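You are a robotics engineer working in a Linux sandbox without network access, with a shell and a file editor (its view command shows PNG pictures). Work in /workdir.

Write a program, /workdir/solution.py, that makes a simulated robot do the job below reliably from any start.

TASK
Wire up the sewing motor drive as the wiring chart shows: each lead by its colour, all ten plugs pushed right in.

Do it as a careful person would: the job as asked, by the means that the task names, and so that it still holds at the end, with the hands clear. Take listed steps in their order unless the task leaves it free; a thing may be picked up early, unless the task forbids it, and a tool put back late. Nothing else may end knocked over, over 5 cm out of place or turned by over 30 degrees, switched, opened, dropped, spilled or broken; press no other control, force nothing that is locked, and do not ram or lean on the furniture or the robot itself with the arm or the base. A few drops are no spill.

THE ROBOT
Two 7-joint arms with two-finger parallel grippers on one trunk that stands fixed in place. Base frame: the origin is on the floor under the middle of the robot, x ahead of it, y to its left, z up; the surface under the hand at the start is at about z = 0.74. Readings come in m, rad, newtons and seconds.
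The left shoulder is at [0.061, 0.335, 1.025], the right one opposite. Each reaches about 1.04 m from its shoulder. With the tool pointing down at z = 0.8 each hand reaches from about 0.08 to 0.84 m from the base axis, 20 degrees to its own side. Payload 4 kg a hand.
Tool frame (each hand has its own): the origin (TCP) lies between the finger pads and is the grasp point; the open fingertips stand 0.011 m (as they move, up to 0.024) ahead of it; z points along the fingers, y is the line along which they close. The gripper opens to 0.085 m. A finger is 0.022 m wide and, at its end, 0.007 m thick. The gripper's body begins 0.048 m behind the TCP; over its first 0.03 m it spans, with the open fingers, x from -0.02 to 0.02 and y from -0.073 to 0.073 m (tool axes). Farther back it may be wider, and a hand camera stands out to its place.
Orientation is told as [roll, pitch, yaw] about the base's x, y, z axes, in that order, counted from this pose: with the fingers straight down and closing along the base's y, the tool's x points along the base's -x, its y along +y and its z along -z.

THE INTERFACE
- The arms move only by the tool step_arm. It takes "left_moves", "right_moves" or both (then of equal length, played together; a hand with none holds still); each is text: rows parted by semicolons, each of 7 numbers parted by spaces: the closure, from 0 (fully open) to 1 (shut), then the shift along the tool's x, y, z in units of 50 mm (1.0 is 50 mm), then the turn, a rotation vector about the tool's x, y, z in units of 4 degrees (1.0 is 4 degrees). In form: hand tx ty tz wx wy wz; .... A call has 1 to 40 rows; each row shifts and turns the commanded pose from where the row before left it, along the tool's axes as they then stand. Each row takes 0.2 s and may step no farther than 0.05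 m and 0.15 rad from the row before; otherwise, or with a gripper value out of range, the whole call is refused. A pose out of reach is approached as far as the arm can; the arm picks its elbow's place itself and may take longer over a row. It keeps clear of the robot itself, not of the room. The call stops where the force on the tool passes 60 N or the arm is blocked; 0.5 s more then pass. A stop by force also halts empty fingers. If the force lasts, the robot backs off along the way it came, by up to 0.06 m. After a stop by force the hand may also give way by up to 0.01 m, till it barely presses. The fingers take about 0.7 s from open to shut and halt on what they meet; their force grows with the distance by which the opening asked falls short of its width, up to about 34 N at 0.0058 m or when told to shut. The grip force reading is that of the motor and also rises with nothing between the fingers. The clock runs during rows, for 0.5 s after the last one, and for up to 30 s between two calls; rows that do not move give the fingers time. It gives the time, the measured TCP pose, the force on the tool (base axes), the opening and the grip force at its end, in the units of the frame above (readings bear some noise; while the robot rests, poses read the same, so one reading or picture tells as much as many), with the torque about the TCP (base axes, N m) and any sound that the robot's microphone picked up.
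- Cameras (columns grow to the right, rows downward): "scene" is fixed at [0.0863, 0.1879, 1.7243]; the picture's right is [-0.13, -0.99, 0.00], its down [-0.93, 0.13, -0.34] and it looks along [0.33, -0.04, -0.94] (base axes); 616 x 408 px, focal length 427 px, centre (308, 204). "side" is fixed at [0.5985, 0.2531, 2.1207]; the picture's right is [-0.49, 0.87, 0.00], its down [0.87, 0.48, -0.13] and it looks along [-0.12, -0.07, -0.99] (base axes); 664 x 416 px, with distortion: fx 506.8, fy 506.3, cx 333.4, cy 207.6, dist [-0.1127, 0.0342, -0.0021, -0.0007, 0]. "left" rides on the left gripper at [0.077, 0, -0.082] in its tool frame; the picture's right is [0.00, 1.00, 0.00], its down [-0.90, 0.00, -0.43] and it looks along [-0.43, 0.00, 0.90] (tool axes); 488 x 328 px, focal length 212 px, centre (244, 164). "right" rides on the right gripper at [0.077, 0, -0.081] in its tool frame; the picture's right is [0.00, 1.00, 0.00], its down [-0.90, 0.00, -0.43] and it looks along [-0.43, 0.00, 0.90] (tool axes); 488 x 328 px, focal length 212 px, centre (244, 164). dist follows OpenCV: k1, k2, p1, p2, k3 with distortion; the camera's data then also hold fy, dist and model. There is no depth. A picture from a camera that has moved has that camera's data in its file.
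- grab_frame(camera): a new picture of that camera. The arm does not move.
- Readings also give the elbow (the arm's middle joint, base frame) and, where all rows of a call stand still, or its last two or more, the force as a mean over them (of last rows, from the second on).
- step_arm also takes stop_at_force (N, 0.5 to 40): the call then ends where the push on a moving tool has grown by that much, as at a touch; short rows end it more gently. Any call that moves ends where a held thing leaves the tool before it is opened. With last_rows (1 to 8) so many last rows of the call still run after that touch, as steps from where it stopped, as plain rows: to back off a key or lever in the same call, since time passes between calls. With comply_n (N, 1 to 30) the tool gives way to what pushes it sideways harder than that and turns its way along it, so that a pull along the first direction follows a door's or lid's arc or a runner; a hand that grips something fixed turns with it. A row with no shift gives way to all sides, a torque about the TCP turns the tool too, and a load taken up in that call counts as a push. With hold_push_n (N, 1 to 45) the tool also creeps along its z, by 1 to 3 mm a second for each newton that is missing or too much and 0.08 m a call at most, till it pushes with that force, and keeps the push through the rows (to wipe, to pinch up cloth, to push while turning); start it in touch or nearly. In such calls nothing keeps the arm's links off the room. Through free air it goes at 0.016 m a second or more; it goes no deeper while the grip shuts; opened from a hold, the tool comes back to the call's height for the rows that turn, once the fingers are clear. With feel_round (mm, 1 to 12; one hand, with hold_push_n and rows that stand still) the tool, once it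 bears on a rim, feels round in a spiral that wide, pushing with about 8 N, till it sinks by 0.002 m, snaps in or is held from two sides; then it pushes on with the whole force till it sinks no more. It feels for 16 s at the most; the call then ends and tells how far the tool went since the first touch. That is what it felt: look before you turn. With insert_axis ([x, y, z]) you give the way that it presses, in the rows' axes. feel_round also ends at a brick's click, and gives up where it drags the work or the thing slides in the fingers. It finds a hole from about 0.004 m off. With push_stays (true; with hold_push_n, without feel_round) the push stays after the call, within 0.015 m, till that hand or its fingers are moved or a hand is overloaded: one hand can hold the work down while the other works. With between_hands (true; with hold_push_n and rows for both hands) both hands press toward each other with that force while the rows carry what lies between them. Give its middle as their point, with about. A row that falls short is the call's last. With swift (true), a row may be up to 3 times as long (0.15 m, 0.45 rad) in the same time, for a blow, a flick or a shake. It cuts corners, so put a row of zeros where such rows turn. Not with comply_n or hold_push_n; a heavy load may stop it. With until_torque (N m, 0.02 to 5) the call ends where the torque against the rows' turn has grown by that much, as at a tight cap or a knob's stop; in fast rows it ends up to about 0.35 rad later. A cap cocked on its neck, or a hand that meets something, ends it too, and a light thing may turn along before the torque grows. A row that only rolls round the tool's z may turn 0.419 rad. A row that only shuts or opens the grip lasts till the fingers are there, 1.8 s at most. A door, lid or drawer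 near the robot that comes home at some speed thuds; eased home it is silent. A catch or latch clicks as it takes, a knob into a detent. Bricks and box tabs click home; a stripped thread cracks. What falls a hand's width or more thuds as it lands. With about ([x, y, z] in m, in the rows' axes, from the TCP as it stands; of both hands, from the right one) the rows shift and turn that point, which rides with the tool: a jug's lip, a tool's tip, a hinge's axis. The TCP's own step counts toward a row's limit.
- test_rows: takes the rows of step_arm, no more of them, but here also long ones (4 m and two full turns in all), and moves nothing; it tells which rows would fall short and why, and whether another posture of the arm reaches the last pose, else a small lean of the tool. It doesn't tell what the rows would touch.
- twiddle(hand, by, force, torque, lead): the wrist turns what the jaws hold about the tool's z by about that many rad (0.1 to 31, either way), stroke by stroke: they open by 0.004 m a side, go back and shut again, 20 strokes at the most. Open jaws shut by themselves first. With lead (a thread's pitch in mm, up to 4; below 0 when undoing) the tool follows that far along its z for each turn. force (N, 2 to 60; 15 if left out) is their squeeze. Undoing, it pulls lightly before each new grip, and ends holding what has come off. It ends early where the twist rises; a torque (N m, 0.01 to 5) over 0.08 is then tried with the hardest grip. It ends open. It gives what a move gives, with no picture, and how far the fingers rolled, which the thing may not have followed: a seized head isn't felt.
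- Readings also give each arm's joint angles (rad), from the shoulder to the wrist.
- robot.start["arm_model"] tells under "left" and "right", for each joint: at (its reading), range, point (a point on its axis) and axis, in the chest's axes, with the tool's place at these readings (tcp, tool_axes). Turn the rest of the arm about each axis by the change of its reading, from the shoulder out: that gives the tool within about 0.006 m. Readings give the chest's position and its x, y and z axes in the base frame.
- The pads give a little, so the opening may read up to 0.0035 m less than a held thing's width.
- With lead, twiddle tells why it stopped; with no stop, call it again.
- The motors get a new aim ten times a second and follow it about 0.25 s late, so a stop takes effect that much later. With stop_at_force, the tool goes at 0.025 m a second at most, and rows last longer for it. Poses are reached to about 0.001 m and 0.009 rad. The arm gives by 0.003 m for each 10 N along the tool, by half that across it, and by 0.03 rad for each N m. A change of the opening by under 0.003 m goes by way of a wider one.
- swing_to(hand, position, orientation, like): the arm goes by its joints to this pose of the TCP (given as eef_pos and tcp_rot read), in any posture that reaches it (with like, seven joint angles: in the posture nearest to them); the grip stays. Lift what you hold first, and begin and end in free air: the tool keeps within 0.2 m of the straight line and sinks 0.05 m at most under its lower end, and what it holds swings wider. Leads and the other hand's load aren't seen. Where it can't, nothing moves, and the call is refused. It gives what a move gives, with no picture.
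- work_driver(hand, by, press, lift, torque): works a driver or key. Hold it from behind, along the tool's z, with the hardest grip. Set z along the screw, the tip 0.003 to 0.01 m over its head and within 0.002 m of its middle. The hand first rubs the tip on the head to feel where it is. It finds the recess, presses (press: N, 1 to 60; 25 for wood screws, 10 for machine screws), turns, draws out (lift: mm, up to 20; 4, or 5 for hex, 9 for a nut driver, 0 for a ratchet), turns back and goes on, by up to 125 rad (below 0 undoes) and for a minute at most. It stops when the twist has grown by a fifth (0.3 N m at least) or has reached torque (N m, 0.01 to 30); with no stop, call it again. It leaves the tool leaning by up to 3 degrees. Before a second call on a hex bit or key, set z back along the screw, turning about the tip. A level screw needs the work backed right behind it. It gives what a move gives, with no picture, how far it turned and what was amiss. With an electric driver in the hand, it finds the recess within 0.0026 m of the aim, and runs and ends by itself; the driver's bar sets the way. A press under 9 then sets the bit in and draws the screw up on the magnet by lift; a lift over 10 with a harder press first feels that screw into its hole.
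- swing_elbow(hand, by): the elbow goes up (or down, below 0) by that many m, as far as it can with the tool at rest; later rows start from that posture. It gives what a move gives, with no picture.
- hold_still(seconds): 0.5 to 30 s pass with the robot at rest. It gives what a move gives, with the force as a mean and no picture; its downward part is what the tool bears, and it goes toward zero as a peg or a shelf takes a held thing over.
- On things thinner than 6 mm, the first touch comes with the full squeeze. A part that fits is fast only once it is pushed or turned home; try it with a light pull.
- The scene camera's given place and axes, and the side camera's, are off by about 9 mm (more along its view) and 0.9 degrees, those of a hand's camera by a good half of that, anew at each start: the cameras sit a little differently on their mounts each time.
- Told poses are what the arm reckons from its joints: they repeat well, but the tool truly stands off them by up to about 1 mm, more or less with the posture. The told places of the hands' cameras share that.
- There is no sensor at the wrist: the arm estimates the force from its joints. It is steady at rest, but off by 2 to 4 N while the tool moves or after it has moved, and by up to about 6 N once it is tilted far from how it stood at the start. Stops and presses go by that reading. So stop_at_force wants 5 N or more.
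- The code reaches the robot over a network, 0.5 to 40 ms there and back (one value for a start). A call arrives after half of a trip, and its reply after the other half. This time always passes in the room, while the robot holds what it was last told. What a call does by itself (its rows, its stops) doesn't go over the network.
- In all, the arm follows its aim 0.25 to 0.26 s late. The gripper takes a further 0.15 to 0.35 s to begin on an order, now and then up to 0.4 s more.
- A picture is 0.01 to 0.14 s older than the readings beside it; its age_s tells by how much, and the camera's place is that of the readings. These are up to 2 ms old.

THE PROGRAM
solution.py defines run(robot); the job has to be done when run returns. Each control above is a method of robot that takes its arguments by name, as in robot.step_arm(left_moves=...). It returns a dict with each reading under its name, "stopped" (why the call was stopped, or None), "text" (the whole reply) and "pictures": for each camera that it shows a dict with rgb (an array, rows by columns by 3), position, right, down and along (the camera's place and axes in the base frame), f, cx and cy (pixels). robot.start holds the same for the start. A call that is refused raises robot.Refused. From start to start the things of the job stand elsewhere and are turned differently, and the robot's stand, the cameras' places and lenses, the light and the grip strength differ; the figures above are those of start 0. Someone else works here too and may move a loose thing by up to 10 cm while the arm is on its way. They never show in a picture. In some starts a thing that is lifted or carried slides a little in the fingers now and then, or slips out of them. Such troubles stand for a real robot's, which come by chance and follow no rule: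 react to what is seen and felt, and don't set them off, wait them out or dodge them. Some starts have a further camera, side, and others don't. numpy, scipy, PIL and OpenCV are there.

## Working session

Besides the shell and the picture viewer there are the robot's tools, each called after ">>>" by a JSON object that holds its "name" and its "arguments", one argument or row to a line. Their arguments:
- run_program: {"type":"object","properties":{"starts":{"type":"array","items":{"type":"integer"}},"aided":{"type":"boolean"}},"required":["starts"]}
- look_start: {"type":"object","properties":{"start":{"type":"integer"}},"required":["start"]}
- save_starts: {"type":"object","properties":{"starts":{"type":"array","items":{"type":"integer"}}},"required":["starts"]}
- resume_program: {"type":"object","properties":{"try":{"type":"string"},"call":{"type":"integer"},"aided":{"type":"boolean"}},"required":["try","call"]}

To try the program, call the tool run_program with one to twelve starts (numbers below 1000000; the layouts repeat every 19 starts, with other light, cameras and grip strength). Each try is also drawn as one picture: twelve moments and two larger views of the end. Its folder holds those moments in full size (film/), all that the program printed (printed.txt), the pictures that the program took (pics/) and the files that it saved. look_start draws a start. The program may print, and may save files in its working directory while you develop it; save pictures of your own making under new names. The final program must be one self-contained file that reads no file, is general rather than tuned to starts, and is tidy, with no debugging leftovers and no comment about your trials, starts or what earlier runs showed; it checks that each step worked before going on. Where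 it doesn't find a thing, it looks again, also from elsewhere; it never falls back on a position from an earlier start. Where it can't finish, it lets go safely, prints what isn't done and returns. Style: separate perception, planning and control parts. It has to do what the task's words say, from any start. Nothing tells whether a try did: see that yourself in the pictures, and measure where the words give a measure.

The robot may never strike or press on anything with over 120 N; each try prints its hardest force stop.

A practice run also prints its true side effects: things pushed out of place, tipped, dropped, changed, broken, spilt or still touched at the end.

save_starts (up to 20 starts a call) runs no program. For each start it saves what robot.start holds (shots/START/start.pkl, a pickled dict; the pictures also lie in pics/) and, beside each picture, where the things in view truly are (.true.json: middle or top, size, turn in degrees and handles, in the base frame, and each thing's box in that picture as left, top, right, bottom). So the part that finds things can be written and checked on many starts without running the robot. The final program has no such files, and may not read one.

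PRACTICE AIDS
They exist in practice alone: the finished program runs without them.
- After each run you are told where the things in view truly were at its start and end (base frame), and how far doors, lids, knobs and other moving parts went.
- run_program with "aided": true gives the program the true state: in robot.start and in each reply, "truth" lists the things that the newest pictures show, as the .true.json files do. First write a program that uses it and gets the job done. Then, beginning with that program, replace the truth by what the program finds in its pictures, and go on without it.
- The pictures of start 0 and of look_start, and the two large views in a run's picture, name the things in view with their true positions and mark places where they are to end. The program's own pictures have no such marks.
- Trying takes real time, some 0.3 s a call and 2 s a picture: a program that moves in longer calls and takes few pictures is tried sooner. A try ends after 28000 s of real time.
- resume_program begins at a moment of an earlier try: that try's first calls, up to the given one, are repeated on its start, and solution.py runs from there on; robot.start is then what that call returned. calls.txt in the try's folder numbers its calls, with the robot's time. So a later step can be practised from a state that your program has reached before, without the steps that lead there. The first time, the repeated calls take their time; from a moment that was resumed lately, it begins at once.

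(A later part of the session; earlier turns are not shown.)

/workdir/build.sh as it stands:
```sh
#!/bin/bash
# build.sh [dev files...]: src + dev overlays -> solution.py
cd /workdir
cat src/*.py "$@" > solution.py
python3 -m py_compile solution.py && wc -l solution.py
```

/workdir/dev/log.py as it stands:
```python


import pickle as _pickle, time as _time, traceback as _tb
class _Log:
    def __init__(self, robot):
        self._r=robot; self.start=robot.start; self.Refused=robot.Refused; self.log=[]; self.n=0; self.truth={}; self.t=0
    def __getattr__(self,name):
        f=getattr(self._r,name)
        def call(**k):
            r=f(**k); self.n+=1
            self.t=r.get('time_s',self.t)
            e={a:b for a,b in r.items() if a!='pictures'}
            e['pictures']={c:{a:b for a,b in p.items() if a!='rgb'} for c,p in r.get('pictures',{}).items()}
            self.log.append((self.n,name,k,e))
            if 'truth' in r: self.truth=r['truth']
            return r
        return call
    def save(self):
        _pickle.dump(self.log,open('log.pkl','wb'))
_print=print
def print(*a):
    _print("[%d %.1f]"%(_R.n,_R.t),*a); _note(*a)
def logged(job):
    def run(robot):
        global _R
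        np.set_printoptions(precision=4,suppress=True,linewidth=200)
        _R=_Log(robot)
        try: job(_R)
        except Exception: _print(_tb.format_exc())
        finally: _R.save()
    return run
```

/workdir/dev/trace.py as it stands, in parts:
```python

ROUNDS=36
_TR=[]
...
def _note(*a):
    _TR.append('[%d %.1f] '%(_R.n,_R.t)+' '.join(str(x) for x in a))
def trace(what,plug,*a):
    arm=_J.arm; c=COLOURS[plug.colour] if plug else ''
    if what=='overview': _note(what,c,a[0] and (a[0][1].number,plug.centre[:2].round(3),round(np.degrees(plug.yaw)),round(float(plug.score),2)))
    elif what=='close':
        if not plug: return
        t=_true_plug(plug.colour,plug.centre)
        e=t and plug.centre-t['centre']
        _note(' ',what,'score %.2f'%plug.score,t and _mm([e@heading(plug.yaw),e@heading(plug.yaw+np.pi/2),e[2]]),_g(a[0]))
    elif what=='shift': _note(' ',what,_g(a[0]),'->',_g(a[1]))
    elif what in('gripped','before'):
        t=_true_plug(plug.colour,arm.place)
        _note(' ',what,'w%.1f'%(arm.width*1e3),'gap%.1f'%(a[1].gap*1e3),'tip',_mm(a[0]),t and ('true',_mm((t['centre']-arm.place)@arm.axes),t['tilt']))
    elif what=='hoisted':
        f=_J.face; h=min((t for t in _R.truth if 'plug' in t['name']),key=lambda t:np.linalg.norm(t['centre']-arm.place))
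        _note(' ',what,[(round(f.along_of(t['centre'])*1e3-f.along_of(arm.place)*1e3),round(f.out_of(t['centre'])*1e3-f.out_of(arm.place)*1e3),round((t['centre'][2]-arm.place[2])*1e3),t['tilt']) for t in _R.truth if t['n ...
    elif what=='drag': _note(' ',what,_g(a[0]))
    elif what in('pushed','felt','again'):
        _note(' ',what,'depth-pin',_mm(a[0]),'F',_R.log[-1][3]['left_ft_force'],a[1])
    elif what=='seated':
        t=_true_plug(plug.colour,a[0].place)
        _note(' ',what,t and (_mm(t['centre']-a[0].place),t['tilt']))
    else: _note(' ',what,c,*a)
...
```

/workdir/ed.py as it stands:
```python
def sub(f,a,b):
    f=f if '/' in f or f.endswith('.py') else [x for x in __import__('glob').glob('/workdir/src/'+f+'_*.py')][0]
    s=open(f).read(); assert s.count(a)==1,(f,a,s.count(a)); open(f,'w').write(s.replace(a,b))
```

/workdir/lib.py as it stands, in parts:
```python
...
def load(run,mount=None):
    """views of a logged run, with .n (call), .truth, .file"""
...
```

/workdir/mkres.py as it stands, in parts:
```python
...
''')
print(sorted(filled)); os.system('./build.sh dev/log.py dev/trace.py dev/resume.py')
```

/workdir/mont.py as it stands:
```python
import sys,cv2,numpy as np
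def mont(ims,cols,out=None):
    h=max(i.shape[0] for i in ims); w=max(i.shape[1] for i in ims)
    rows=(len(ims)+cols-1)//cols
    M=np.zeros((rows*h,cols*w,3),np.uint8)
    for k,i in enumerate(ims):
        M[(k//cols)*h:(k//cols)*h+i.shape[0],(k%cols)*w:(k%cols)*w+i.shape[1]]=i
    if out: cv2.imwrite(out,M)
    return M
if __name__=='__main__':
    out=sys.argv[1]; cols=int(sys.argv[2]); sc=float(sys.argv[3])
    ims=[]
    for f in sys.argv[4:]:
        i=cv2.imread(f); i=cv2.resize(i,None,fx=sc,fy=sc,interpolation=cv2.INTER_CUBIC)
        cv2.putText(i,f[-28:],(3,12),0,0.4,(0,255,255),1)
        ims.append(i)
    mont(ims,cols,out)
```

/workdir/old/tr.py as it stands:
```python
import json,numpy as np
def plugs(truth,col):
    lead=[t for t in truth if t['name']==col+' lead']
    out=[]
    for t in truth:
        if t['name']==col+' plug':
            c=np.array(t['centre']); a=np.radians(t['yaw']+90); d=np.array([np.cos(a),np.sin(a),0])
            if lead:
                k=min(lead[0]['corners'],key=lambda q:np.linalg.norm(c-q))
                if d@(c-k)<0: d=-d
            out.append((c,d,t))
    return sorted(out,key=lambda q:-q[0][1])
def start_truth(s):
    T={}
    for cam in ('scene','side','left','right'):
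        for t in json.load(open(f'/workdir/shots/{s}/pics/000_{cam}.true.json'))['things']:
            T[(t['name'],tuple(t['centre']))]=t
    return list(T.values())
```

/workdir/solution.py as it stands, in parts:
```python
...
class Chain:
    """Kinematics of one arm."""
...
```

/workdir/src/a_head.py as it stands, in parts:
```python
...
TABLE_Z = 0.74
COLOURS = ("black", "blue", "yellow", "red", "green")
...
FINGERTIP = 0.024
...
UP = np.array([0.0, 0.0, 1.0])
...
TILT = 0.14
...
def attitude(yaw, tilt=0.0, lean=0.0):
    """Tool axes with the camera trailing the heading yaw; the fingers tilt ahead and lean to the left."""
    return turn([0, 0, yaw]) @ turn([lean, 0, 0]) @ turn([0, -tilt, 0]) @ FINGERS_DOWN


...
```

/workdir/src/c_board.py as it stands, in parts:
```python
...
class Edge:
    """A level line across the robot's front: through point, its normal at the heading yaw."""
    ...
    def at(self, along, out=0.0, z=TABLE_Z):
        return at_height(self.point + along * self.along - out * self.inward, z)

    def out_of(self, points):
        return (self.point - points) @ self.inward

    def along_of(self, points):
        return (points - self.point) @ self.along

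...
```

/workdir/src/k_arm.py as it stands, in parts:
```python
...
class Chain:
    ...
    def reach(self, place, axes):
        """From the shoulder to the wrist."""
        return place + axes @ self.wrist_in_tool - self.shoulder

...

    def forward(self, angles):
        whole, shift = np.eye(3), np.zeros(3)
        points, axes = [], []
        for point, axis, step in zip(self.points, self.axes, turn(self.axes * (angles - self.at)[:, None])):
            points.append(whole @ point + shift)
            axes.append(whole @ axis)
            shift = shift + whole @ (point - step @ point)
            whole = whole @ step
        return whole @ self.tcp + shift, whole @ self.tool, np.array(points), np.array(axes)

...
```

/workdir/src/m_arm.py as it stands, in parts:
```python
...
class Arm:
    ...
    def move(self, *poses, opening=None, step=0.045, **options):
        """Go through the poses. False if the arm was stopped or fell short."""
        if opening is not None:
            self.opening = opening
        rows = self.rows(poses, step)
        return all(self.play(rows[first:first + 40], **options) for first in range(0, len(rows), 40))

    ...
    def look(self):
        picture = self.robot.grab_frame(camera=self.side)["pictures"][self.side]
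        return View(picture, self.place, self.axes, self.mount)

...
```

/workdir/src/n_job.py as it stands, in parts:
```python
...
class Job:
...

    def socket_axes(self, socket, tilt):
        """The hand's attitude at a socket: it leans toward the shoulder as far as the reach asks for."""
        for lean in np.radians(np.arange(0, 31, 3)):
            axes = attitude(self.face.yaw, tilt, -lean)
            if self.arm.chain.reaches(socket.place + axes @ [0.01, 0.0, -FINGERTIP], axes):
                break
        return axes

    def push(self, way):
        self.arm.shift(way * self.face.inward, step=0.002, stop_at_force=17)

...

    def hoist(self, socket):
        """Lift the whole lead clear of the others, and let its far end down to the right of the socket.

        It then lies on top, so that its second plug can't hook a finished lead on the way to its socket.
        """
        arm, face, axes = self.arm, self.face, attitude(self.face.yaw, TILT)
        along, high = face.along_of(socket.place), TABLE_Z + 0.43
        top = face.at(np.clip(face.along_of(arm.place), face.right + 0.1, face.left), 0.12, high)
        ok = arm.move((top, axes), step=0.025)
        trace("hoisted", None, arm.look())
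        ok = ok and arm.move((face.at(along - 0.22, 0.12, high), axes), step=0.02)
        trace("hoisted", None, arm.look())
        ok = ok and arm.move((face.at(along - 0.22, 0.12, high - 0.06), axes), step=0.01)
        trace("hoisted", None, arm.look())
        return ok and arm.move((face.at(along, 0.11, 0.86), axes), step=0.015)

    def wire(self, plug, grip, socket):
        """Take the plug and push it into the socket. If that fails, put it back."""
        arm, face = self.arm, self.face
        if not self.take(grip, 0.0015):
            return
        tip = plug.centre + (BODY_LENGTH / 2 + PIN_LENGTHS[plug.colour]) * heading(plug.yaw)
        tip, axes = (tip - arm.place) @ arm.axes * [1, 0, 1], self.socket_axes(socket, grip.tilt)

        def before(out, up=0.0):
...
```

```bash
cd /workdir && cat src/b_view.py src/c_board.py src/g_leads.py; cat lib.py sh.py t10.py
```

```text
# ------------------------------------------------------------------ perception: cameras

class View:
    """A picture taken with the tool at place and axes. mount: the camera's shift and turn on the hand."""

    def __init__(self, picture, place, axes, mount):
        self.rgb = np.asarray(picture["rgb"], np.float32)
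        self.focal = np.array([picture["f"], picture.get("fy", picture["f"])])
        self.centre = np.array([picture["cx"], picture["cy"]]) - 0.5
        self.place, self.axes, self.mount = place, axes, mount

    def pose(self, mount=None):
        """Place and axes of the camera."""
        mount = self.mount if mount is None else mount
        return self.place + self.axes @ (CAMERA_IN_TOOL + mount[:3]), self.axes @ CAMERA_AXES @ turn(mount[3:])

    def project(self, points, mount=None):
        place, axes = self.pose(mount)
        local = (points - place) @ axes
        return local[..., :2] / np.maximum(local[..., 2:], 1e-3) * self.focal + self.centre

    def project_own(self, points, mount=None):
        """Pixels of points that are given in the tool frame."""
        return self.project(self.place + points @ self.axes.T, mount)

    def on_plane(self, pixels, point, normal):
        place, axes = self.pose()
        flat = (np.asarray(pixels, float) - self.centre) / self.focal
        rays = np.concatenate([flat, np.ones_like(flat[..., :1])], -1) @ axes.T
        return place + rays * (((point - place) @ normal) / (rays @ normal))[..., None]

    def sample(self, image, points, outside=0.0):
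        """The values of an image of this view at a grid of points."""
        return lookup(image, self.project(points), outside)


def lookup(image, pixels, outside=0.0):
    pixels = np.clip(pixels, -1e4, 1e4).astype(np.float32)
    return cv2.remap(image, pixels[..., 0], pixels[..., 1], cv2.INTER_LINEAR,
                     borderMode=cv2.BORDER_CONSTANT, borderValue=(outside,) * 4)


def grid(origin, down, across, rows, columns):
    """Points origin + row * down + column * across."""
    return origin + np.multiply.outer(rows, down)[:, None] + np.multiply.outer(columns, across)[None]


def blur(image, sigma):
    return cv2.GaussianBlur(image, (0, 0), sigma)


def disc(radius):
    return cv2.getStructuringElement(cv2.MORPH_ELLIPSE, (2 * int(radius) + 1,) * 2)


# ------------------------------------------------------------------ perception: the board

@dataclass
class Edge:
    """A level line across the robot's front: through point, its normal at the heading yaw."""
    point: np.ndarray
    yaw: float
    left: float = 0.0
    right: float = 0.0

    @property
    def inward(self):
        return heading(self.yaw)

    @property
    def middle(self):
        return (self.left + self.right) / 2

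    @property
    def along(self):
        return heading(self.yaw + np.pi / 2)

    def at(self, along, out=0.0, z=TABLE_Z):
        return at_height(self.point + along * self.along - out * self.inward, z)

    def out_of(self, points):
        return (self.point - points) @ self.inward

    def along_of(self, points):
        return (points - self.point) @ self.along

    def on_board(self, points):
        along = self.along_of(points)
        return (self.out_of(points) < BOARD_LIP) & (along > self.right - 0.01) & (along < self.left + 0.01)


def table_colour(view):
    """The colour of the bare table, from the part of it below the camera."""
    place, _ = view.pose()
    span = np.arange(-1.0, 1.0, 0.02) * (place[2] - TABLE_Z)
    points = grid(at_height(place, TABLE_Z), [1, 0, 0], [0, 1, 0], 0.35 * span + 0.03, span)
    values = view.sample(view.rgb, points, -1e4).reshape(-1, 3)
    values = values[values.min(1) > 0]
    values = values[values.sum(1) >= np.percentile(values.sum(1), 50)]
    return np.median(values, 0).astype(np.float32)


def find_board(view, white):
    """The wooden board's front edge with its two ends, or None."""
    step = 0.002
    outs, alongs = np.arange(-0.30, 0.20, step), np.arange(-0.65, 0.65, step)
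    image = woodiness(view.rgb / white)
    best, best_score = None, 0.0
    for yaw in np.radians(np.arange(-15, 15.1, 0.5)):
        edge = Edge(np.array([0.55, 0.05, TABLE_Z + 0.008]), yaw)
        points = grid(edge.point, -edge.inward, edge.along, outs, alongs)
        wood = view.sample(image, points)
        ridge = np.clip(wood[:-7] - wood[7:], 0, 0.15)
        for row in np.argsort(-ridge.sum(1))[:3]:
            run = longest_run(ndimage.uniform_filter1d(ridge[row], 3) > 0.05)
            if 0.45 < len(run) * step < 0.75 and ridge[row, run].sum() > best_score:
                best_score = ridge[row, run].sum()
                best = Edge(edge.at(0.0, outs[row] + 0.004), yaw, alongs[run[-1]], alongs[run[0]])
    return best


def longest_run(found):
    runs, _ = ndimage.label(ndimage.binary_closing(found, np.ones(7)))
    return np.flatnonzero(found & (runs == np.argmax(np.bincount(runs, found))))


def woodiness(flat):
    hue, saturation, value = cv2.split(cv2.cvtColor(blur(flat, 0.7), cv2.COLOR_RGB2HSV))
    return (saturation * (np.abs(hue - 33) < 15) * (value > 0.2)).astype(np.float32)


# ------------------------------------------------------------------ perception: the leads on the table

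@dataclass
class Plug:
    """A plug that lies on the table: the middle of its body and the heading of its pin."""
    colour: int
    centre: np.ndarray
    yaw: float
    score: float


def ramp(values, none, full):
    return np.clip((values - none) / (full - none), 0, 1)


def patch(along, across, step=0.0015):
    """Points that cover two stripes, mirrored about an axis, as (along, across) rows."""
    one, other = (np.linspace(low, high, int((high - low) / step) + 2) for low, high in (along, across))
    return np.stack(np.meshgrid(one, np.r_[other, -other]), -1).reshape(-1, 2)


PLUG_PATTERN = [(patch((-0.0105, 0.0105), (0.0035, 0.0055), 0.001), 0.6),
                (patch((-0.0110, 0.0110), (0.0010, 0.0020)), 0.2),
                (patch((-0.0300, -0.014), (0.0005, 0.0015)), 0.2),
                (patch((-0.0120, 0.0120), (0.0085, 0.0105)), -0.4),
                (patch((-0.0260, -0.016), (0.0065, 0.0085)), -0.2),
                (patch((0.01400, 0.0190), (0.0040, 0.0065)), -0.25),
                (patch((0.02600, 0.0360), (0.0005, 0.0035)), -0.3)]


def lead_layers(flat, seen):
    """A layer for each colour, from 0 to 1, of a picture of the table in which bare table is white.

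    The light on the table is estimated anew from what looks bare, so that soft shadows drop out.
    """
    light = cv2.dilate(blur(flat.min(2), 1.0), disc(13))
    ground = blur(cv2.erode(np.where(seen, light, 9).astype(np.float32), disc(13)).clip(0.05, 1.5), 2.0)[..., None]
    for _ in range(4):
        ink = (1 - flat / ground) * seen[..., None]
        depth = ink.max(2)
        solid = ramp(depth / np.maximum(cv2.dilate(blur(depth, 1.0), disc(5)), 0.4), 0.45, 0.75)
        bare = np.dstack([flat, np.ones_like(depth)]) * (seen & (cv2.dilate(solid, disc(2)) < 0.7))[..., None]
        sums = blur(bare, 3.0) + 0.03 * blur(bare, 8.0) + 1e-5
        ground = np.maximum(sums[..., :3] / sums[..., 3:], 0.05)
    mean = blur(ink * solid[..., None], 1.3) / (blur(solid, 1.3)[..., None] + 1e-4)
    pure = mean / np.clip(mean.max(2, keepdims=True) / 0.75, 0.3, 1.0)
    tint = tint_of(pure) / np.maximum(1 - pure.min(2), 0.3)
    layers = [ramp(np.abs(tint), 0.6 * least, 1.3 * least)
              * ramp(np.abs(np.angle(tint * np.exp(-1j * np.radians(hue)))), 0.55, 0.35)
              for hue, least in zip(HUES, LEAST_TINTS)]
    black = (1 - np.max(layers, 0)) * ramp(ink.min(2), 0.2, 0.4) * ramp(np.abs(tint), 0.4, 0.25)
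    return np.array([cv2.morphologyEx(layer * solid, cv2.MORPH_CLOSE, disc(3)) for layer in (black, *layers)])


class Map:
    """The table in front of the board, in cells of a millimetre, each as the nearest view shows it.

    leads holds a layer for each colour, maybe the same with the places where it could be hidden;
    bulky marks large things.
    """
    CELL = 0.001

    def __init__(self, face, white):
        self.face, self.white = face, white
        self.corner = face.at(face.right - 0.13, 0.0, LYING_Z)
        self.points = grid(self.corner, -face.inward, face.along,
                           np.arange(0, TABLE_DEPTH, self.CELL), np.arange(0, face.left - face.right + 0.25, self.CELL))
        self.distance = np.full(self.points.shape[:2], np.inf)
        self.leads = np.zeros((len(COLOURS), *self.distance.shape), np.float32)
        self.bulky = np.zeros(self.distance.shape, bool)
        self.seen, self.maybe, self.found = None, None, {}

    def add(self, view):
        open_part = np.ones(view.rgb.shape[:2], np.float32)
        open_part[int(view.project_own(np.array([0.011, 0.0, 0.011]))[1]) - 4:] = 0
        open_part[:, :2] = open_part[:, -2:] = open_part[:2] = 0
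        seen = (view.sample(open_part, self.points) > 0.99) & ~self.face.on_board(self.points)
        flat = view.sample(view.rgb / self.white, self.points) * seen[..., None]
        tinted = np.abs(tint_of(flat)) > 0.25 * np.maximum(flat.max(2), 0.1)
        bulky = cv2.dilate(cv2.morphologyEx(tinted.astype(np.uint8), cv2.MORPH_OPEN, disc(14)), disc(4)) > 0
        distance = np.where(seen, np.linalg.norm(self.points - view.pose()[0], axis=2), np.inf)
        nearer = distance < self.distance
        self.leads[:, nearer] = lead_layers(flat, seen & ~bulky)[:, nearer]
        self.bulky[nearer], self.distance[nearer] = bulky[nearer], distance[nearer]
        self.seen, self.found = np.isfinite(self.distance), {}
        self.maybe = np.maximum(self.leads, 0.4 * np.maximum(self.leads.max(0), ~self.seen))

    def cells(self, points):
        return (points - self.corner) @ np.array([self.face.along, -self.face.inward]).T / self.CELL

    def under(self, layer, pattern, centres, yaws, outside=0.0):
        """A layer's values under a pattern of (along, across) rows, a row of values for each pose."""
        yaws = np.atleast_1d(yaws)[:, None] - self.face.yaw
        along, across = pattern.T / self.CELL
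        offsets = np.stack([along * np.sin(yaws) + across * np.cos(yaws),
                            across * np.sin(yaws) - along * np.cos(yaws)], -1)
        return lookup(layer, self.cells(np.atleast_2d(centres))[:, None] + offsets, outside)

    def plugs(self, colour):
        """What looks like a plug of that colour, the likeliest first."""
        if colour not in self.found:
            thick = blur(self.leads[colour], 4.0)
            spots = self.points[(thick == ndimage.maximum_filter(thick, 17)) & (thick > 0.5)]
            fits = [self.fit_plug(colour, spot, side) for spot in spots for side in np.arange(4) * np.pi / 2]
            self.found[colour] = plugs = []
            for plug in sorted(fits, key=lambda each: -each.score):
                if plug.score > 0.5 and all(np.linalg.norm(plug.centre - other.centre) > 0.015 for other in plugs):
                    plugs.append(plug)
        return self.found[colour]

    def fit_plug(self, colour, centre, yaw):
        """The plug that fits best near a place and a heading. One with no cable behind it counts for less."""
        own = self.leads[colour]
        for shift, twists in ((0.0025, np.arange(-40, 41, 10)), (0.001, np.arange(-6, 7, 3)), (0.0004, np.arange(-2, 3))):
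            ahead, aside, turned = (each.ravel() for each in np.meshgrid(np.arange(-2, 3), np.arange(-2, 3), twists))
            centres, yaws = centre + shift * np.c_[ahead, aside, 0 * ahead], yaw + np.radians(turned)
            scores = sum(weight * self.under(self.maybe[colour] if weight > 0 else own, pattern, centres, yaws).mean(1)
                         for pattern, weight in PLUG_PATTERN)
            centre, yaw = centres[scores.argmax()], yaws[scores.argmax()]
        plug = Plug(colour, centre, wrap(yaw), scores.max())
        if plug.score > 0.5:
            plug.score -= 0.03 * (10 - len(self.cable(plug, 0.05)[0]))
        return plug

    def cable(self, plug, length):
        """Points along the plug's cable, 5 mm apart, and the heading toward the plug at each."""
        probe = np.c_[-np.arange(0.002, 0.02, 0.002), np.zeros(9)]
        own = blur(self.maybe[plug.colour] * self.seen, 1.0)
        bends = np.radians(np.arange(-24, 25, 3))
        points, yaws = [plug.centre - (BODY_LENGTH / 2 + BOOT_LENGTH) * heading(plug.yaw)], [plug.yaw]
        while len(points) < length / 0.005:
            scores = self.under(own, probe, points[-1], yaws[-1] + bends).mean(1) - 0.3 * bends ** 2
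            if scores.max() < 0.25:
                break
            yaws.append(yaws[-1] + bends[scores.argmax()])
            points.append(points[-1] - 0.005 * heading(yaws[-1]))
        return np.array(points), ndimage.uniform_filter1d(np.array(yaws), 3)
import glob,pickle,sys
for _f in sorted(glob.glob('/workdir/src/[a-y]*.py')): exec(compile(open(_f).read(),_f,'exec'))
from mont import mont
np.set_printoptions(precision=4,suppress=True,linewidth=200)
from tr import *
def load(run,mount=None):
    """views of a logged run, with .n (call), .truth, .file"""
    mount=np.zeros(6) if mount is None else mount
    L=pickle.load(open(f'/workdir/runs/{run}/log.pkl','rb'))
    files=sorted(glob.glob(f'/workdir/runs/{run}/pics/*_left.png'))
    grabs=[e for e in L if e[1]=='grab_frame']
    files=[f for f in files if not f.endswith('/000_left.png')]
    out=[];last=None
    for n,name,k,e in L:
        if 'left_eef_pos' in e: last=e
        if name=='grab_frame' and len(out)<len(files):
            p=dict(e['pictures']['left']); f=files[len(out)]; p['rgb']=cv2.imread(f)[...,::-1]
            v=View(p,np.array(last['left_eef_pos']),Rotation.from_euler('xyz',last['left_tcp_rot']).as_matrix()@FINGERS_DOWN,mount)
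            v.n=n; v.truth=e.get('truth'); v.file=f; v.reply=last; out.append(v)
    return out
PAL=np.array([[0,0,0],[0,0,255],[230,200,0],[255,0,0],[0,170,0]],np.float32)
def draw(m,P=()):
    im=np.full(m.seen.shape+(3,),255,np.float32); im[~m.seen]=200; im[m.bulky]=(255,200,255)
    for l,c in zip(m.leads,PAL): im=im*(1-l[...,None])+c*l[...,None]
    im=np.ascontiguousarray(im.astype(np.uint8))
    for p in P:
        h=heading(p.yaw); s=heading(p.yaw+np.pi/2)
        q=m.cells(np.array([p.centre+a*h+b*s for a,b in((-.012,-.009),(.012,-.009),(.03,0),(.012,.009),(-.012,.009))]))
        cv2.polylines(im,[(q*16).astype(np.int32)],True,(255,0,255),1,cv2.LINE_AA,4)
        pts,_=m.cable(p,0.2); 
        for q in m.cells(pts)[::2]: cv2.circle(im,(int(q[0]*16),int(q[1]*16)),16,(0,255,255),-1,cv2.LINE_AA,4)
    return np.ascontiguousarray(im[:,::-1])
def calibrated(r):
    V=load(r); pads,m=find_pads(V[:8])
    for v in V: v.mount=m
    white=table_colour(V[0]); e=find_board(V[0],white)
    face=Edge(e.at(0,-0.003),e.yaw,e.left,e.right)
    m,face,so,res=adjust(find_sockets(V[2:8],face,10),face,pads,m)
    for v in V: v.mount=m
    return V,face,white,so
def true_plugs(truth,col):
    out=[]
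    lead=[t for t in truth if t['name']==col+' lead']
    for t in truth:
        if t['name']==col+' plug':
            c=np.array(t['centre']); 
            if not lead: continue
            k=np.array(min(lead[0]['corners'],key=lambda q:np.linalg.norm(c-q)))
            d=c-k; d/=np.linalg.norm(d)
            out.append((c+d*(-0.001 if col=='green' else 0.0015),np.arctan2(d[1],d[0])))
    return out
def session(run):
    c=pickle.load(open(f'/workdir/runs/{run}/cal.pkl','rb'))
    V=load(run,c['mount']); return {v.n:v for v in V},Edge(**c['face']),c['white'],[Socket(**s) for s in c['sockets']]
def map_at(S,*ns):
    V,face,white,_=S; m=Map(face,white)
    for n in ns: m.add(V[n])
    return m
def crop(m,im,centre,r=70):
    c=m.cells(centre); x=int(im.shape[1]-1-c[0]); y=int(c[1])
    return cv2.copyMakeBorder(im,r,r,r,r,cv2.BORDER_CONSTANT)[y:y+2*r,x:x+2*r]
def flat_of(m,v):
    return np.ascontiguousarray(np.clip(v.sample(v.rgb,m.points),0,255).astype(np.uint8)[:,::-1])
def closes(run):
    """(call, colour, centre) of the close looks"""
    import re
    out=[]
    for l in open(f'/workdir/runs/{run}/trace.txt'):
        q=re.match(r'\[(\d+) .*overview (\w+) \(\d+, array\(\[\s*(\S+)\s*,\s*(\S+)\s*\]',l)
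        if q: out.append((int(q[1]),COLOURS.index(q[2]),np.array([float(q[3]),float(q[4]),LYING_Z])))
    return out
# compact trace: one line per round
import sys,re
def rounds(run):
    out=[]
    for l in open(f'/workdir/runs/{run}/trace.txt'):
        m=re.match(r'\[(\d+) \S+\] +(\w+) *(.*)',l.strip()); n,w,r=m.groups()
        r=re.sub(r'array|[(),]','',r); r=re.sub(r'\[ +','[',re.sub(r' +',' ',r)).replace(' ]',']')
        if w=='overview': out.append(f'{n} {r}')
        elif not out: continue
        elif w=='close':
            q=re.match(r'score (\S+) (\[.*\]|None) (.*)',r); z=q[2].strip('[]').split()[-1]
            c=re.search(r'cost(\S+)',q[3]); out[-1]+=f' |z{z} c{c[1] if c else "-"}'
        elif w=='shift':
            g=re.findall(r'r(\S+) o\S+ yaw(\S+) t(\S+) l(\S+) gap(\S+) cost(\S+) out(\S+) al(\S+)',r)
            if len(g)==2: a,b=g; out[-1]+=f" |{'cable' if a[0]=='2.0' else 'plug'} l{a[3]} c{a[5]} {a[6]},{a[7]},{a[1]}>{b[6]},{b[7]},{b[1]}"
            else: out[-1]+=' |shift '+('no rest' if g else 'no grip')
        elif w=='before': out[-1]+=' |'+('' if 12.4<float(r.split()[0][1:])<13.1 else r.split()[0])+('S' if 'gap3' in r else '')+r.split("'true'")[-1]
        elif w in('pushed','felt','again'): out[-1]+=f" |{w} {r.split()[1]} {'SNAP' if 'True' in r else ''}"
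        elif w in('lost','The','Trouble','missed','drag','touched','posture')+(('hoisted',) if '-h' in sys.argv else ()): out[-1]+=f' |{w} {r[:46]}'
        elif w=='pressed':
            v=[float(x) for x in re.findall(r'-?\d+\.?\d*',r)]
            if '-p' in sys.argv or not 0.012<v[1]<0.0135 or v[5]>1.2 or max(map(abs,v[2:5]))>2.5: out.append('pressed '+r)
    return out
if __name__=='__main__':
  for a in sys.argv[1:]:
    if a[0]=='-': continue
    run,_,rng=a.partition(':'); lo,hi=map(int,rng.split('-')) if rng else (0,9999)
    print(run)
    for l in rounds(run):
        if l.startswith('pressed') or lo<=int(l.split()[0])<=hi: print(' ',l)
# pull-outs: when a seated plug moves by over 1.5 mm
from lib import *
import re
for run in [r for a in sys.argv[1:] for r in runs(a)]:
    c=pickle.load(open(f'runs/{run}/cal.pkl','rb')); face=Edge(**c['face']); so=c['sockets']
    L=pickle.load(open(f'runs/{run}/log.pkl','rb')); st={}; prev={}
    TR=[(int(re.match(r'\[(\d+)',l)[1]),l) for l in open(f'runs/{run}/trace.txt') if 'overview' in l or 'pressed' in l]
    pos={n:np.array(e['left_eef_pos']) for n,_,_,e in L if 'left_eef_pos' in e}
    f=lambda p:'(%.0f,%.0f,%.0f)'%(face.along_of(p)*1e3,face.out_of(p)*1e3,(p[2]-TABLE_Z)*1e3)
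    for n,name,k,e in L:
        for s in so:
            T=[np.array(t['centre']) for t in e.get('truth') or [] if t['name']==COLOURS[s['colour']]+' plug']
            if not T: continue
            d=min(np.linalg.norm(t-s['place']+0.0125*face.inward) for t in T)
            if d>0.05 and len(T)<2: continue
            i=s['number']
            if d<0.0018: st[i]=0; prev[i]=n
            elif i in st and (d>0.003 and st[i]==0 or d>0.01 and st[i]==1):
                st[i]=1 if d<0.01 else 2
                w=[l for m,l in TR if m<n][-1]
                print(run,'socket',i,'al %.0f'%(face.along_of(s['place'])*1e3),'out by %.0f'%(d*1e3),f'calls {prev[i]}-{n}',re.sub(r'array|[(),]','',w.strip())[:40].split('] ',1)[1],' '.join(f(pos[m]) for m in range(max(prev[i],n-4),n+1) if m in pos)); prev[i]=n
            elif i in st: prev[i]=n
```

```bash
cd /workdir && python3 sh.py 015_start4 -h | head -120; ls runs/015_start4 runs/015_start4/film
```

```text
015_start4
  4 red 6 [0.586 -0.038] -52 0.97 |z-0.5 c0.00 |hoisted [39 38 -355 10 0 -7 -19 91] |hoisted [10 42 -358 8 0 -6 -18 91] |hoisted [15 39 -358 8 0 -6 -18 91] | [-3.8 0.2 18.6] 91
  28 red 6 [0.407 -0.259] -96 0.96 |z-0.5 c0.00 |hoisted [-4 -6 -19 91 149 -55 -312 52] |hoisted [-4 -6 -19 91 149 -55 -312 52] |hoisted [-4 -6 -19 91 149 -55 -312 52] | [-4.4 -0. 20.2] 91
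  51 red 6 [0.401 -0.258] -77 0.98 |z-0.5 c0.58 |hoisted [-4 -9 -21 93 149 -77 -303 59] |hoisted [-4 -9 -21 93 149 -77 -303 59] |hoisted [-4 -9 -21 93 149 -77 -303 59] |S [-7. 0.1 21.9] 93
  74 red 6 [0.604 -0.048] -16 0.93 |z-0.5 c0.13 |hoisted [6 96 -345 6 0 -7 -21 93] |hoisted [-74 88 -338 20 0 -7 -20 93] |hoisted [-70 88 -338 19 0 -7 -20 93] | [-4.4 0.4 21.3] 93
  98 red 6 [0.603 -0.044] -36 0.97 |z0.5 c0.58 |hoisted [-46 81 -346 20 0 -10 -21 94] |hoisted [-104 73 -331 32 0 -10 -20 94] |hoisted [-105 74 -331 32 0 -10 -20 94] |S [-7.1 0.2 21.6] 94
  122 black 1 [0.562 0.147] 88 0.98 |z-0.5 c0.00 |hoisted [1 -6 -18 91 26 127 -345 12] |hoisted [0 -7 -20 90 -1 126 -347 9] |hoisted [0 -6 -19 90 9 114 -348 14] | [-3.7 -0.3 19.7] 90 |pushed -7.3  |felt 0.4 SNAP
  149 green 7 [0.533 -0.191] -97 0.97 |z-0.5 c0.00 |hoisted [124 110 -306 59 -6 -9 -19 90] |hoisted [124 110 -306 59 -6 -9 -19 90] |hoisted [124 110 -306 59 -6 -9 -19 90] | [-7.7 0.2 20.4] 90
runs/015_start4:
cal.pkl
calls.txt
film
film.png
log.pkl
pics
printed.txt
solution.py
trace.txt

runs/015_start4/film:
00_0s.png
01_34s.png
02_51s.png
03_75s.png
04_97s.png
05_122s.png
06_150s.png
07_189s.png
08_237s.png
09_295s.png
10_346s.png
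11_430s.png
```

View /workdir/runs/015_start4/film.png

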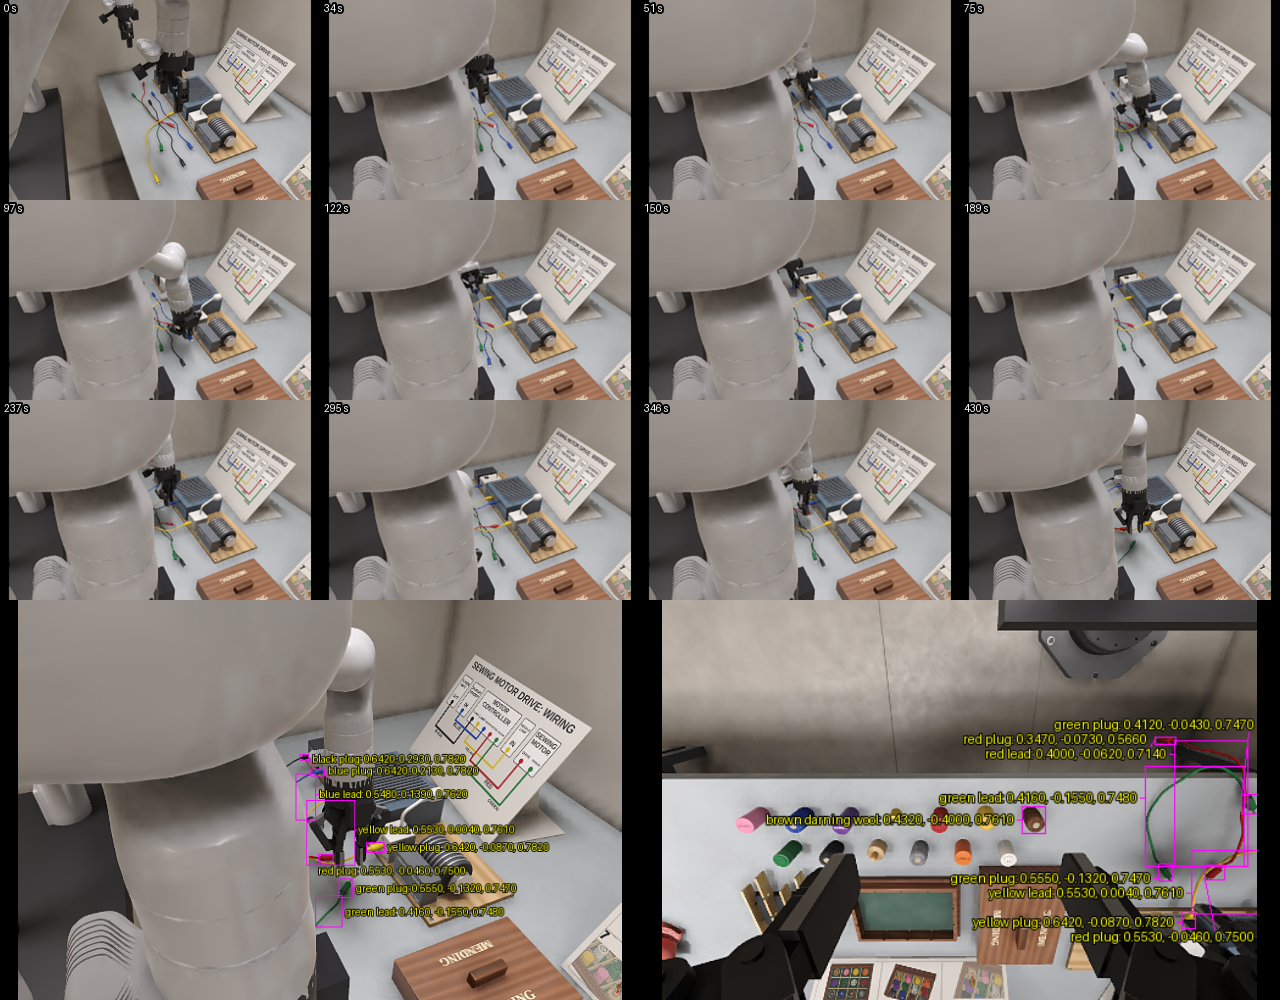

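```bash
cd /workdir && cat > t11.py <<'E'
# calls of a run: hand place in the face frame, and anything amiss
from lib import *
import re
run=sys.argv[1]; lo,hi=int(sys.argv[2]),int(sys.argv[3])
c=pickle.load(open(f'runs/{run}/cal.pkl','rb')); face=Edge(**c['face'])
L=pickle.load(open(f'runs/{run}/log.pkl','rb'))
f=lambda p:'(%.0f,%.0f,%.0f)'%(face.along_of(p)*1e3,face.out_of(p)*1e3,(p[2]-TABLE_Z)*1e3)
for n,name,k,e in L:
    if lo<=n<=hi:
        if 'left_eef_pos' in e:
            t=e['text'].split('\n')[0][:int(sys.argv[4]) if len(sys.argv)>4 else 90]
            print(n,name[:5],f(np.array(e['left_eef_pos'])),np.degrees(e['left_tcp_rot']).round().astype(int),'w%.1f'%(e['left_gripper_width']*1e3),np.round(e['left_ft_force']).astype(int),e['stopped'] or '', 'REACH' if 'out of reach' in e['text'] else '')
        else: print(n,name)
E
python3 t11.py 015_start4 4 50; cat runs/015_start4/printed.txt | tail -5
```

```text
4 grab_frame
5 step_ (-122,71,142) [  0   0 -52] w85.2 [ 0 -3  1]  
6 grab_frame
7 step_ (-79,72,69) [  0  -8 -52] w24.8 [-1 -2 -1]  
8 step_ (-79,71,51) [  0  -8 -52] w24.8 [-1 -2  0]  
9 step_ (-82,68,25) [  0  -8 -52] w24.8 [ 1 -1  1]  
10 step_ (-82,68,25) [  0  -8 -52] w12.8 [ 1 -1  2]  
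11 step_ (-80,71,45) [  0  -8 -52] w12.8 [ 0 -2 -1]  
12 step_ (-80,90,106) [  0  -8 -52] w12.8 [ 1 -2  0]  
13 step_ (-79,119,429) [ 0 -8  0] w12.8 [ 0 -2 -1]  
14 grab_frame
15 step_ (-108,119,429) [ 0 -8  0] w12.8 [ 1 -1 -1]  REACH
16 grab_frame
17 grab_frame
18 grab_frame
19 step_ (-108,149,429) [ 0 -8  0] w12.8 [ 1 -2  1]  
20 step_ (-80,90,105) [  0  -8 -52] w12.8 [-1 -3  0]  
21 step_ (-82,70,44) [  0  -8 -52] w12.8 [ 1 -1  0]  
22 step_ (-82,70,27) [  0  -8 -52] w12.8 [-1  0  0]  
23 step_ (-82,70,27) [  0  -8 -52] w25.7 [-1  0  0]  
24 step_ (-78,73,141) [  0  -8 -52] w25.7 [ 0 -2  0]  
25 step_ (-161,120,245) [0 0 0] w84.8 [ 1 -2  0]  
26 grab_frame
27 step_ (128,119,245) [0 0 0] w84.8 [ 1 -3  1]  
28 grab_frame
29 step_ (-326,249,140) [  0   0 -96] w84.8 [-1 -2  1]  
30 grab_frame
31 step_ (-296,243,69) [  0  -8 -96] w24.8 [0 0 0]  
32 step_ (-296,244,49) [  0  -8 -96] w24.8 [-2 -2  0]  
33 step_ (-300,244,26) [  0  -8 -96] w24.8 [ 0 -1  2]  
34 step_ (-300,244,26) [  0  -8 -96] w12.8 [ 0 -1  2]  
35 step_ (-297,244,45) [  0  -8 -96] w12.8 [ 0 -2  0]  
36 step_ (-297,244,106) [  0  -8 -96] w12.8 [ 0 -4  0]  
37 step_ (-254,159,328) [  0  -8 -30] w12.8 [0 0 1]  REACH
38 grab_frame
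39 grab_frame
40 grab_frame
41 grab_frame
42 step_ (-253,189,328) [  0  -8 -30] w12.8 [ 0 -3 -2]  
43 step_ (-298,244,104) [  0  -8 -96] w12.8 [ 1 -1  0]  
44 step_ (-299,243,44) [  0  -8 -96] w12.8 [ 0 -2  1]  
45 step_ (-299,244,28) [  0  -8 -96] w12.8 [ 2 -1  2]  
46 step_ (-299,244,28) [  0  -8 -96] w25.7 [ 1 -1  2]  
47 step_ (-295,244,141) [  0  -8 -96] w25.7 [ 0 -1 -1]  
48 step_ (-150,132,244) [0 0 0] w85.2 [ 0 -1  0]  
49 grab_frame
50 step_ (140,133,245) [0 0 0] w85.2 [ 1 -4  1]  
```

```bash
cd /workdir && cat ed.py && stat -c '%y %n' runs/014_*/solution.py runs/014_*/trace.txt runs/010_*/trace.txt runs/013*/trace.txt | cut -c12-19,36- && python3 - <<'E'
from lib import *
s=pickle.load(open('shots/0/start.pkl','rb')); c=Chain(s,'left'); print(c.wrist_in_tool,c.shoulder,c.limits)
E
nproc
```

```text
def sub(f,a,b):
    f=f if '/' in f or f.endswith('.py') else [x for x in __import__('glob').glob('/workdir/src/'+f+'_*.py')][0]
    s=open(f).read(); assert s.count(a)==1,(f,a,s.count(a)); open(f,'w').write(s.replace(a,b))
19:08:06 runs/014_start11/solution.py
19:08:56 runs/014_start13/solution.py
19:08:54 runs/014_start3/solution.py
19:08:09 runs/014_start4/solution.py
19:08:04 runs/014_start6/solution.py
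19:08:05 runs/014_start9/solution.py
20:04:59 runs/014_start11/trace.txt
19:31:13 runs/014_start13/trace.txt
19:31:20 runs/014_start3/trace.txt
19:40:34 runs/014_start4/trace.txt
19:29:05 runs/014_start6/trace.txt
19:28:53 runs/014_start9/trace.txt
18:06:37 runs/010_start0/trace.txt
18:06:32 runs/010_start1/trace.txt
18:07:45 runs/010_start2/trace.txt
18:16:16 runs/010_start3/trace.txt
18:29:53 runs/010_start4/trace.txt
18:17:14 runs/010_start6/trace.txt
18:11:41 runs/010_start7/trace.txt
18:04:14 runs/010_start9/trace.txt
19:06:57 runs/013_start9/trace.txt
[ 0.0002  0.0002 -0.3095] [0.0607 0.3352 1.0247] [[-3.0543  3.0543]
 [-2.1991  2.1991]
 [-3.0543  3.0543]
 [ 0.0349  2.5307]
 [-3.0543  3.0543]
 [-2.042   2.042 ]
 [-3.0543  3.0543]]
2
```

```bash
cd /workdir && python3 - <<'E'
from ed import sub
import re
s=open('src/n_job.py').read()
a=s.index('    def hoist(self, socket):'); b=s.index('    def wire(self')
s=s[:a]+'''    def hoist(self, socket):
        """Lift the whole lead clear of the others, and trail its far end down to the right of the socket.

        It then lies on top, so that its second plug can't hook a finished lead on the way to its socket.
        """
        arm, face = self.arm, self.face
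        along = max(face.along_of(socket.place), face.right + 0.28)
        way = [(np.clip(face.along_of(arm.place), -0.1, 0.15), 0.14, 0.43, 0.8, 0.025),
               (along - 0.24, 0.15, 0.41, 0.8, 0.015), (along - 0.21, 0.15, 0.375, 0.8, 0.006),
               (along - 0.09, 0.165, 0.3, 0.8, 0.012), (along, 0.15, 0.21, 0.5, 0.015), (along + 0.02, 0.09, 0.11, 0.2, 0.02)]
        for along, out, height, yaw, step in way:
            place = face.at(along, out, TABLE_Z + height)
            if not arm.move((place, arm.chain.leaning(place, face.yaw + yaw, TILT, 0.65)), step=step):
                return False
            trace("hoisted", None, socket, arm.look(), arm.robot.grab_frame(camera="scene"))
        return True

'''+s[b:]
a=s.index('    def socket_axes(self'); b=s.index('    def push(self')
s=s[:a]+'''    def socket_axes(self, socket, tilt):
        return self.arm.chain.leaning(socket.place - FINGERTIP * (self.face.inward - UP), self.face.yaw, tilt)

'''+s[b:]
open('src/n_job.py','w').write(s)
sub('k','''    def forward(self''','''    def leaning(self, place, yaw, tilt, stretch=0.69):
        """Tool axes at a place that lean toward the shoulder as far as the reach asks for."""
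        choices = [attitude(yaw, tilt, -lean) for lean in np.radians(np.arange(0, 61, 3))]
        return min(choices, key=lambda axes: max(np.linalg.norm(self.reach(place, axes)), stretch))

    def forward(self''')
s=open('dev/trace.py').read()
a=s.index("    elif what=='hoisted':"); b=s.index("    elif what=='drag'")
s=s[:a]+'''    elif what=='hoisted':
        f=_J.face; T={tuple(t['centre']):t for t in (_R.log[-2][3].get('truth') or [])+list(_R.truth or []) if t['name']==COLOURS[a[0].colour]+' plug' and np.linalg.norm(t['centre']-arm.place)>0.05}
        _note(' ',what,[(round(f.along_of(t['centre'])*1e3-f.along_of(a[0].place)*1e3),round(f.out_of(t['centre'])*1e3),round((t['centre'][2]-TABLE_Z)*1e3)) for t in list(T.values())[-1:]])
'''+s[b:]
s=s.replace('ROUNDS=36','ROUNDS=18')
open('dev/trace.py','w').write(s)
sub('sh.py',"out[-1]+=f' |{w} {r[:46]}'","out[-1]+=f' |{w} {r[:46]}' if w!='hoisted' else r")
E
./build.sh dev/log.py dev/trace.py
```

```text
1249 solution.py
```

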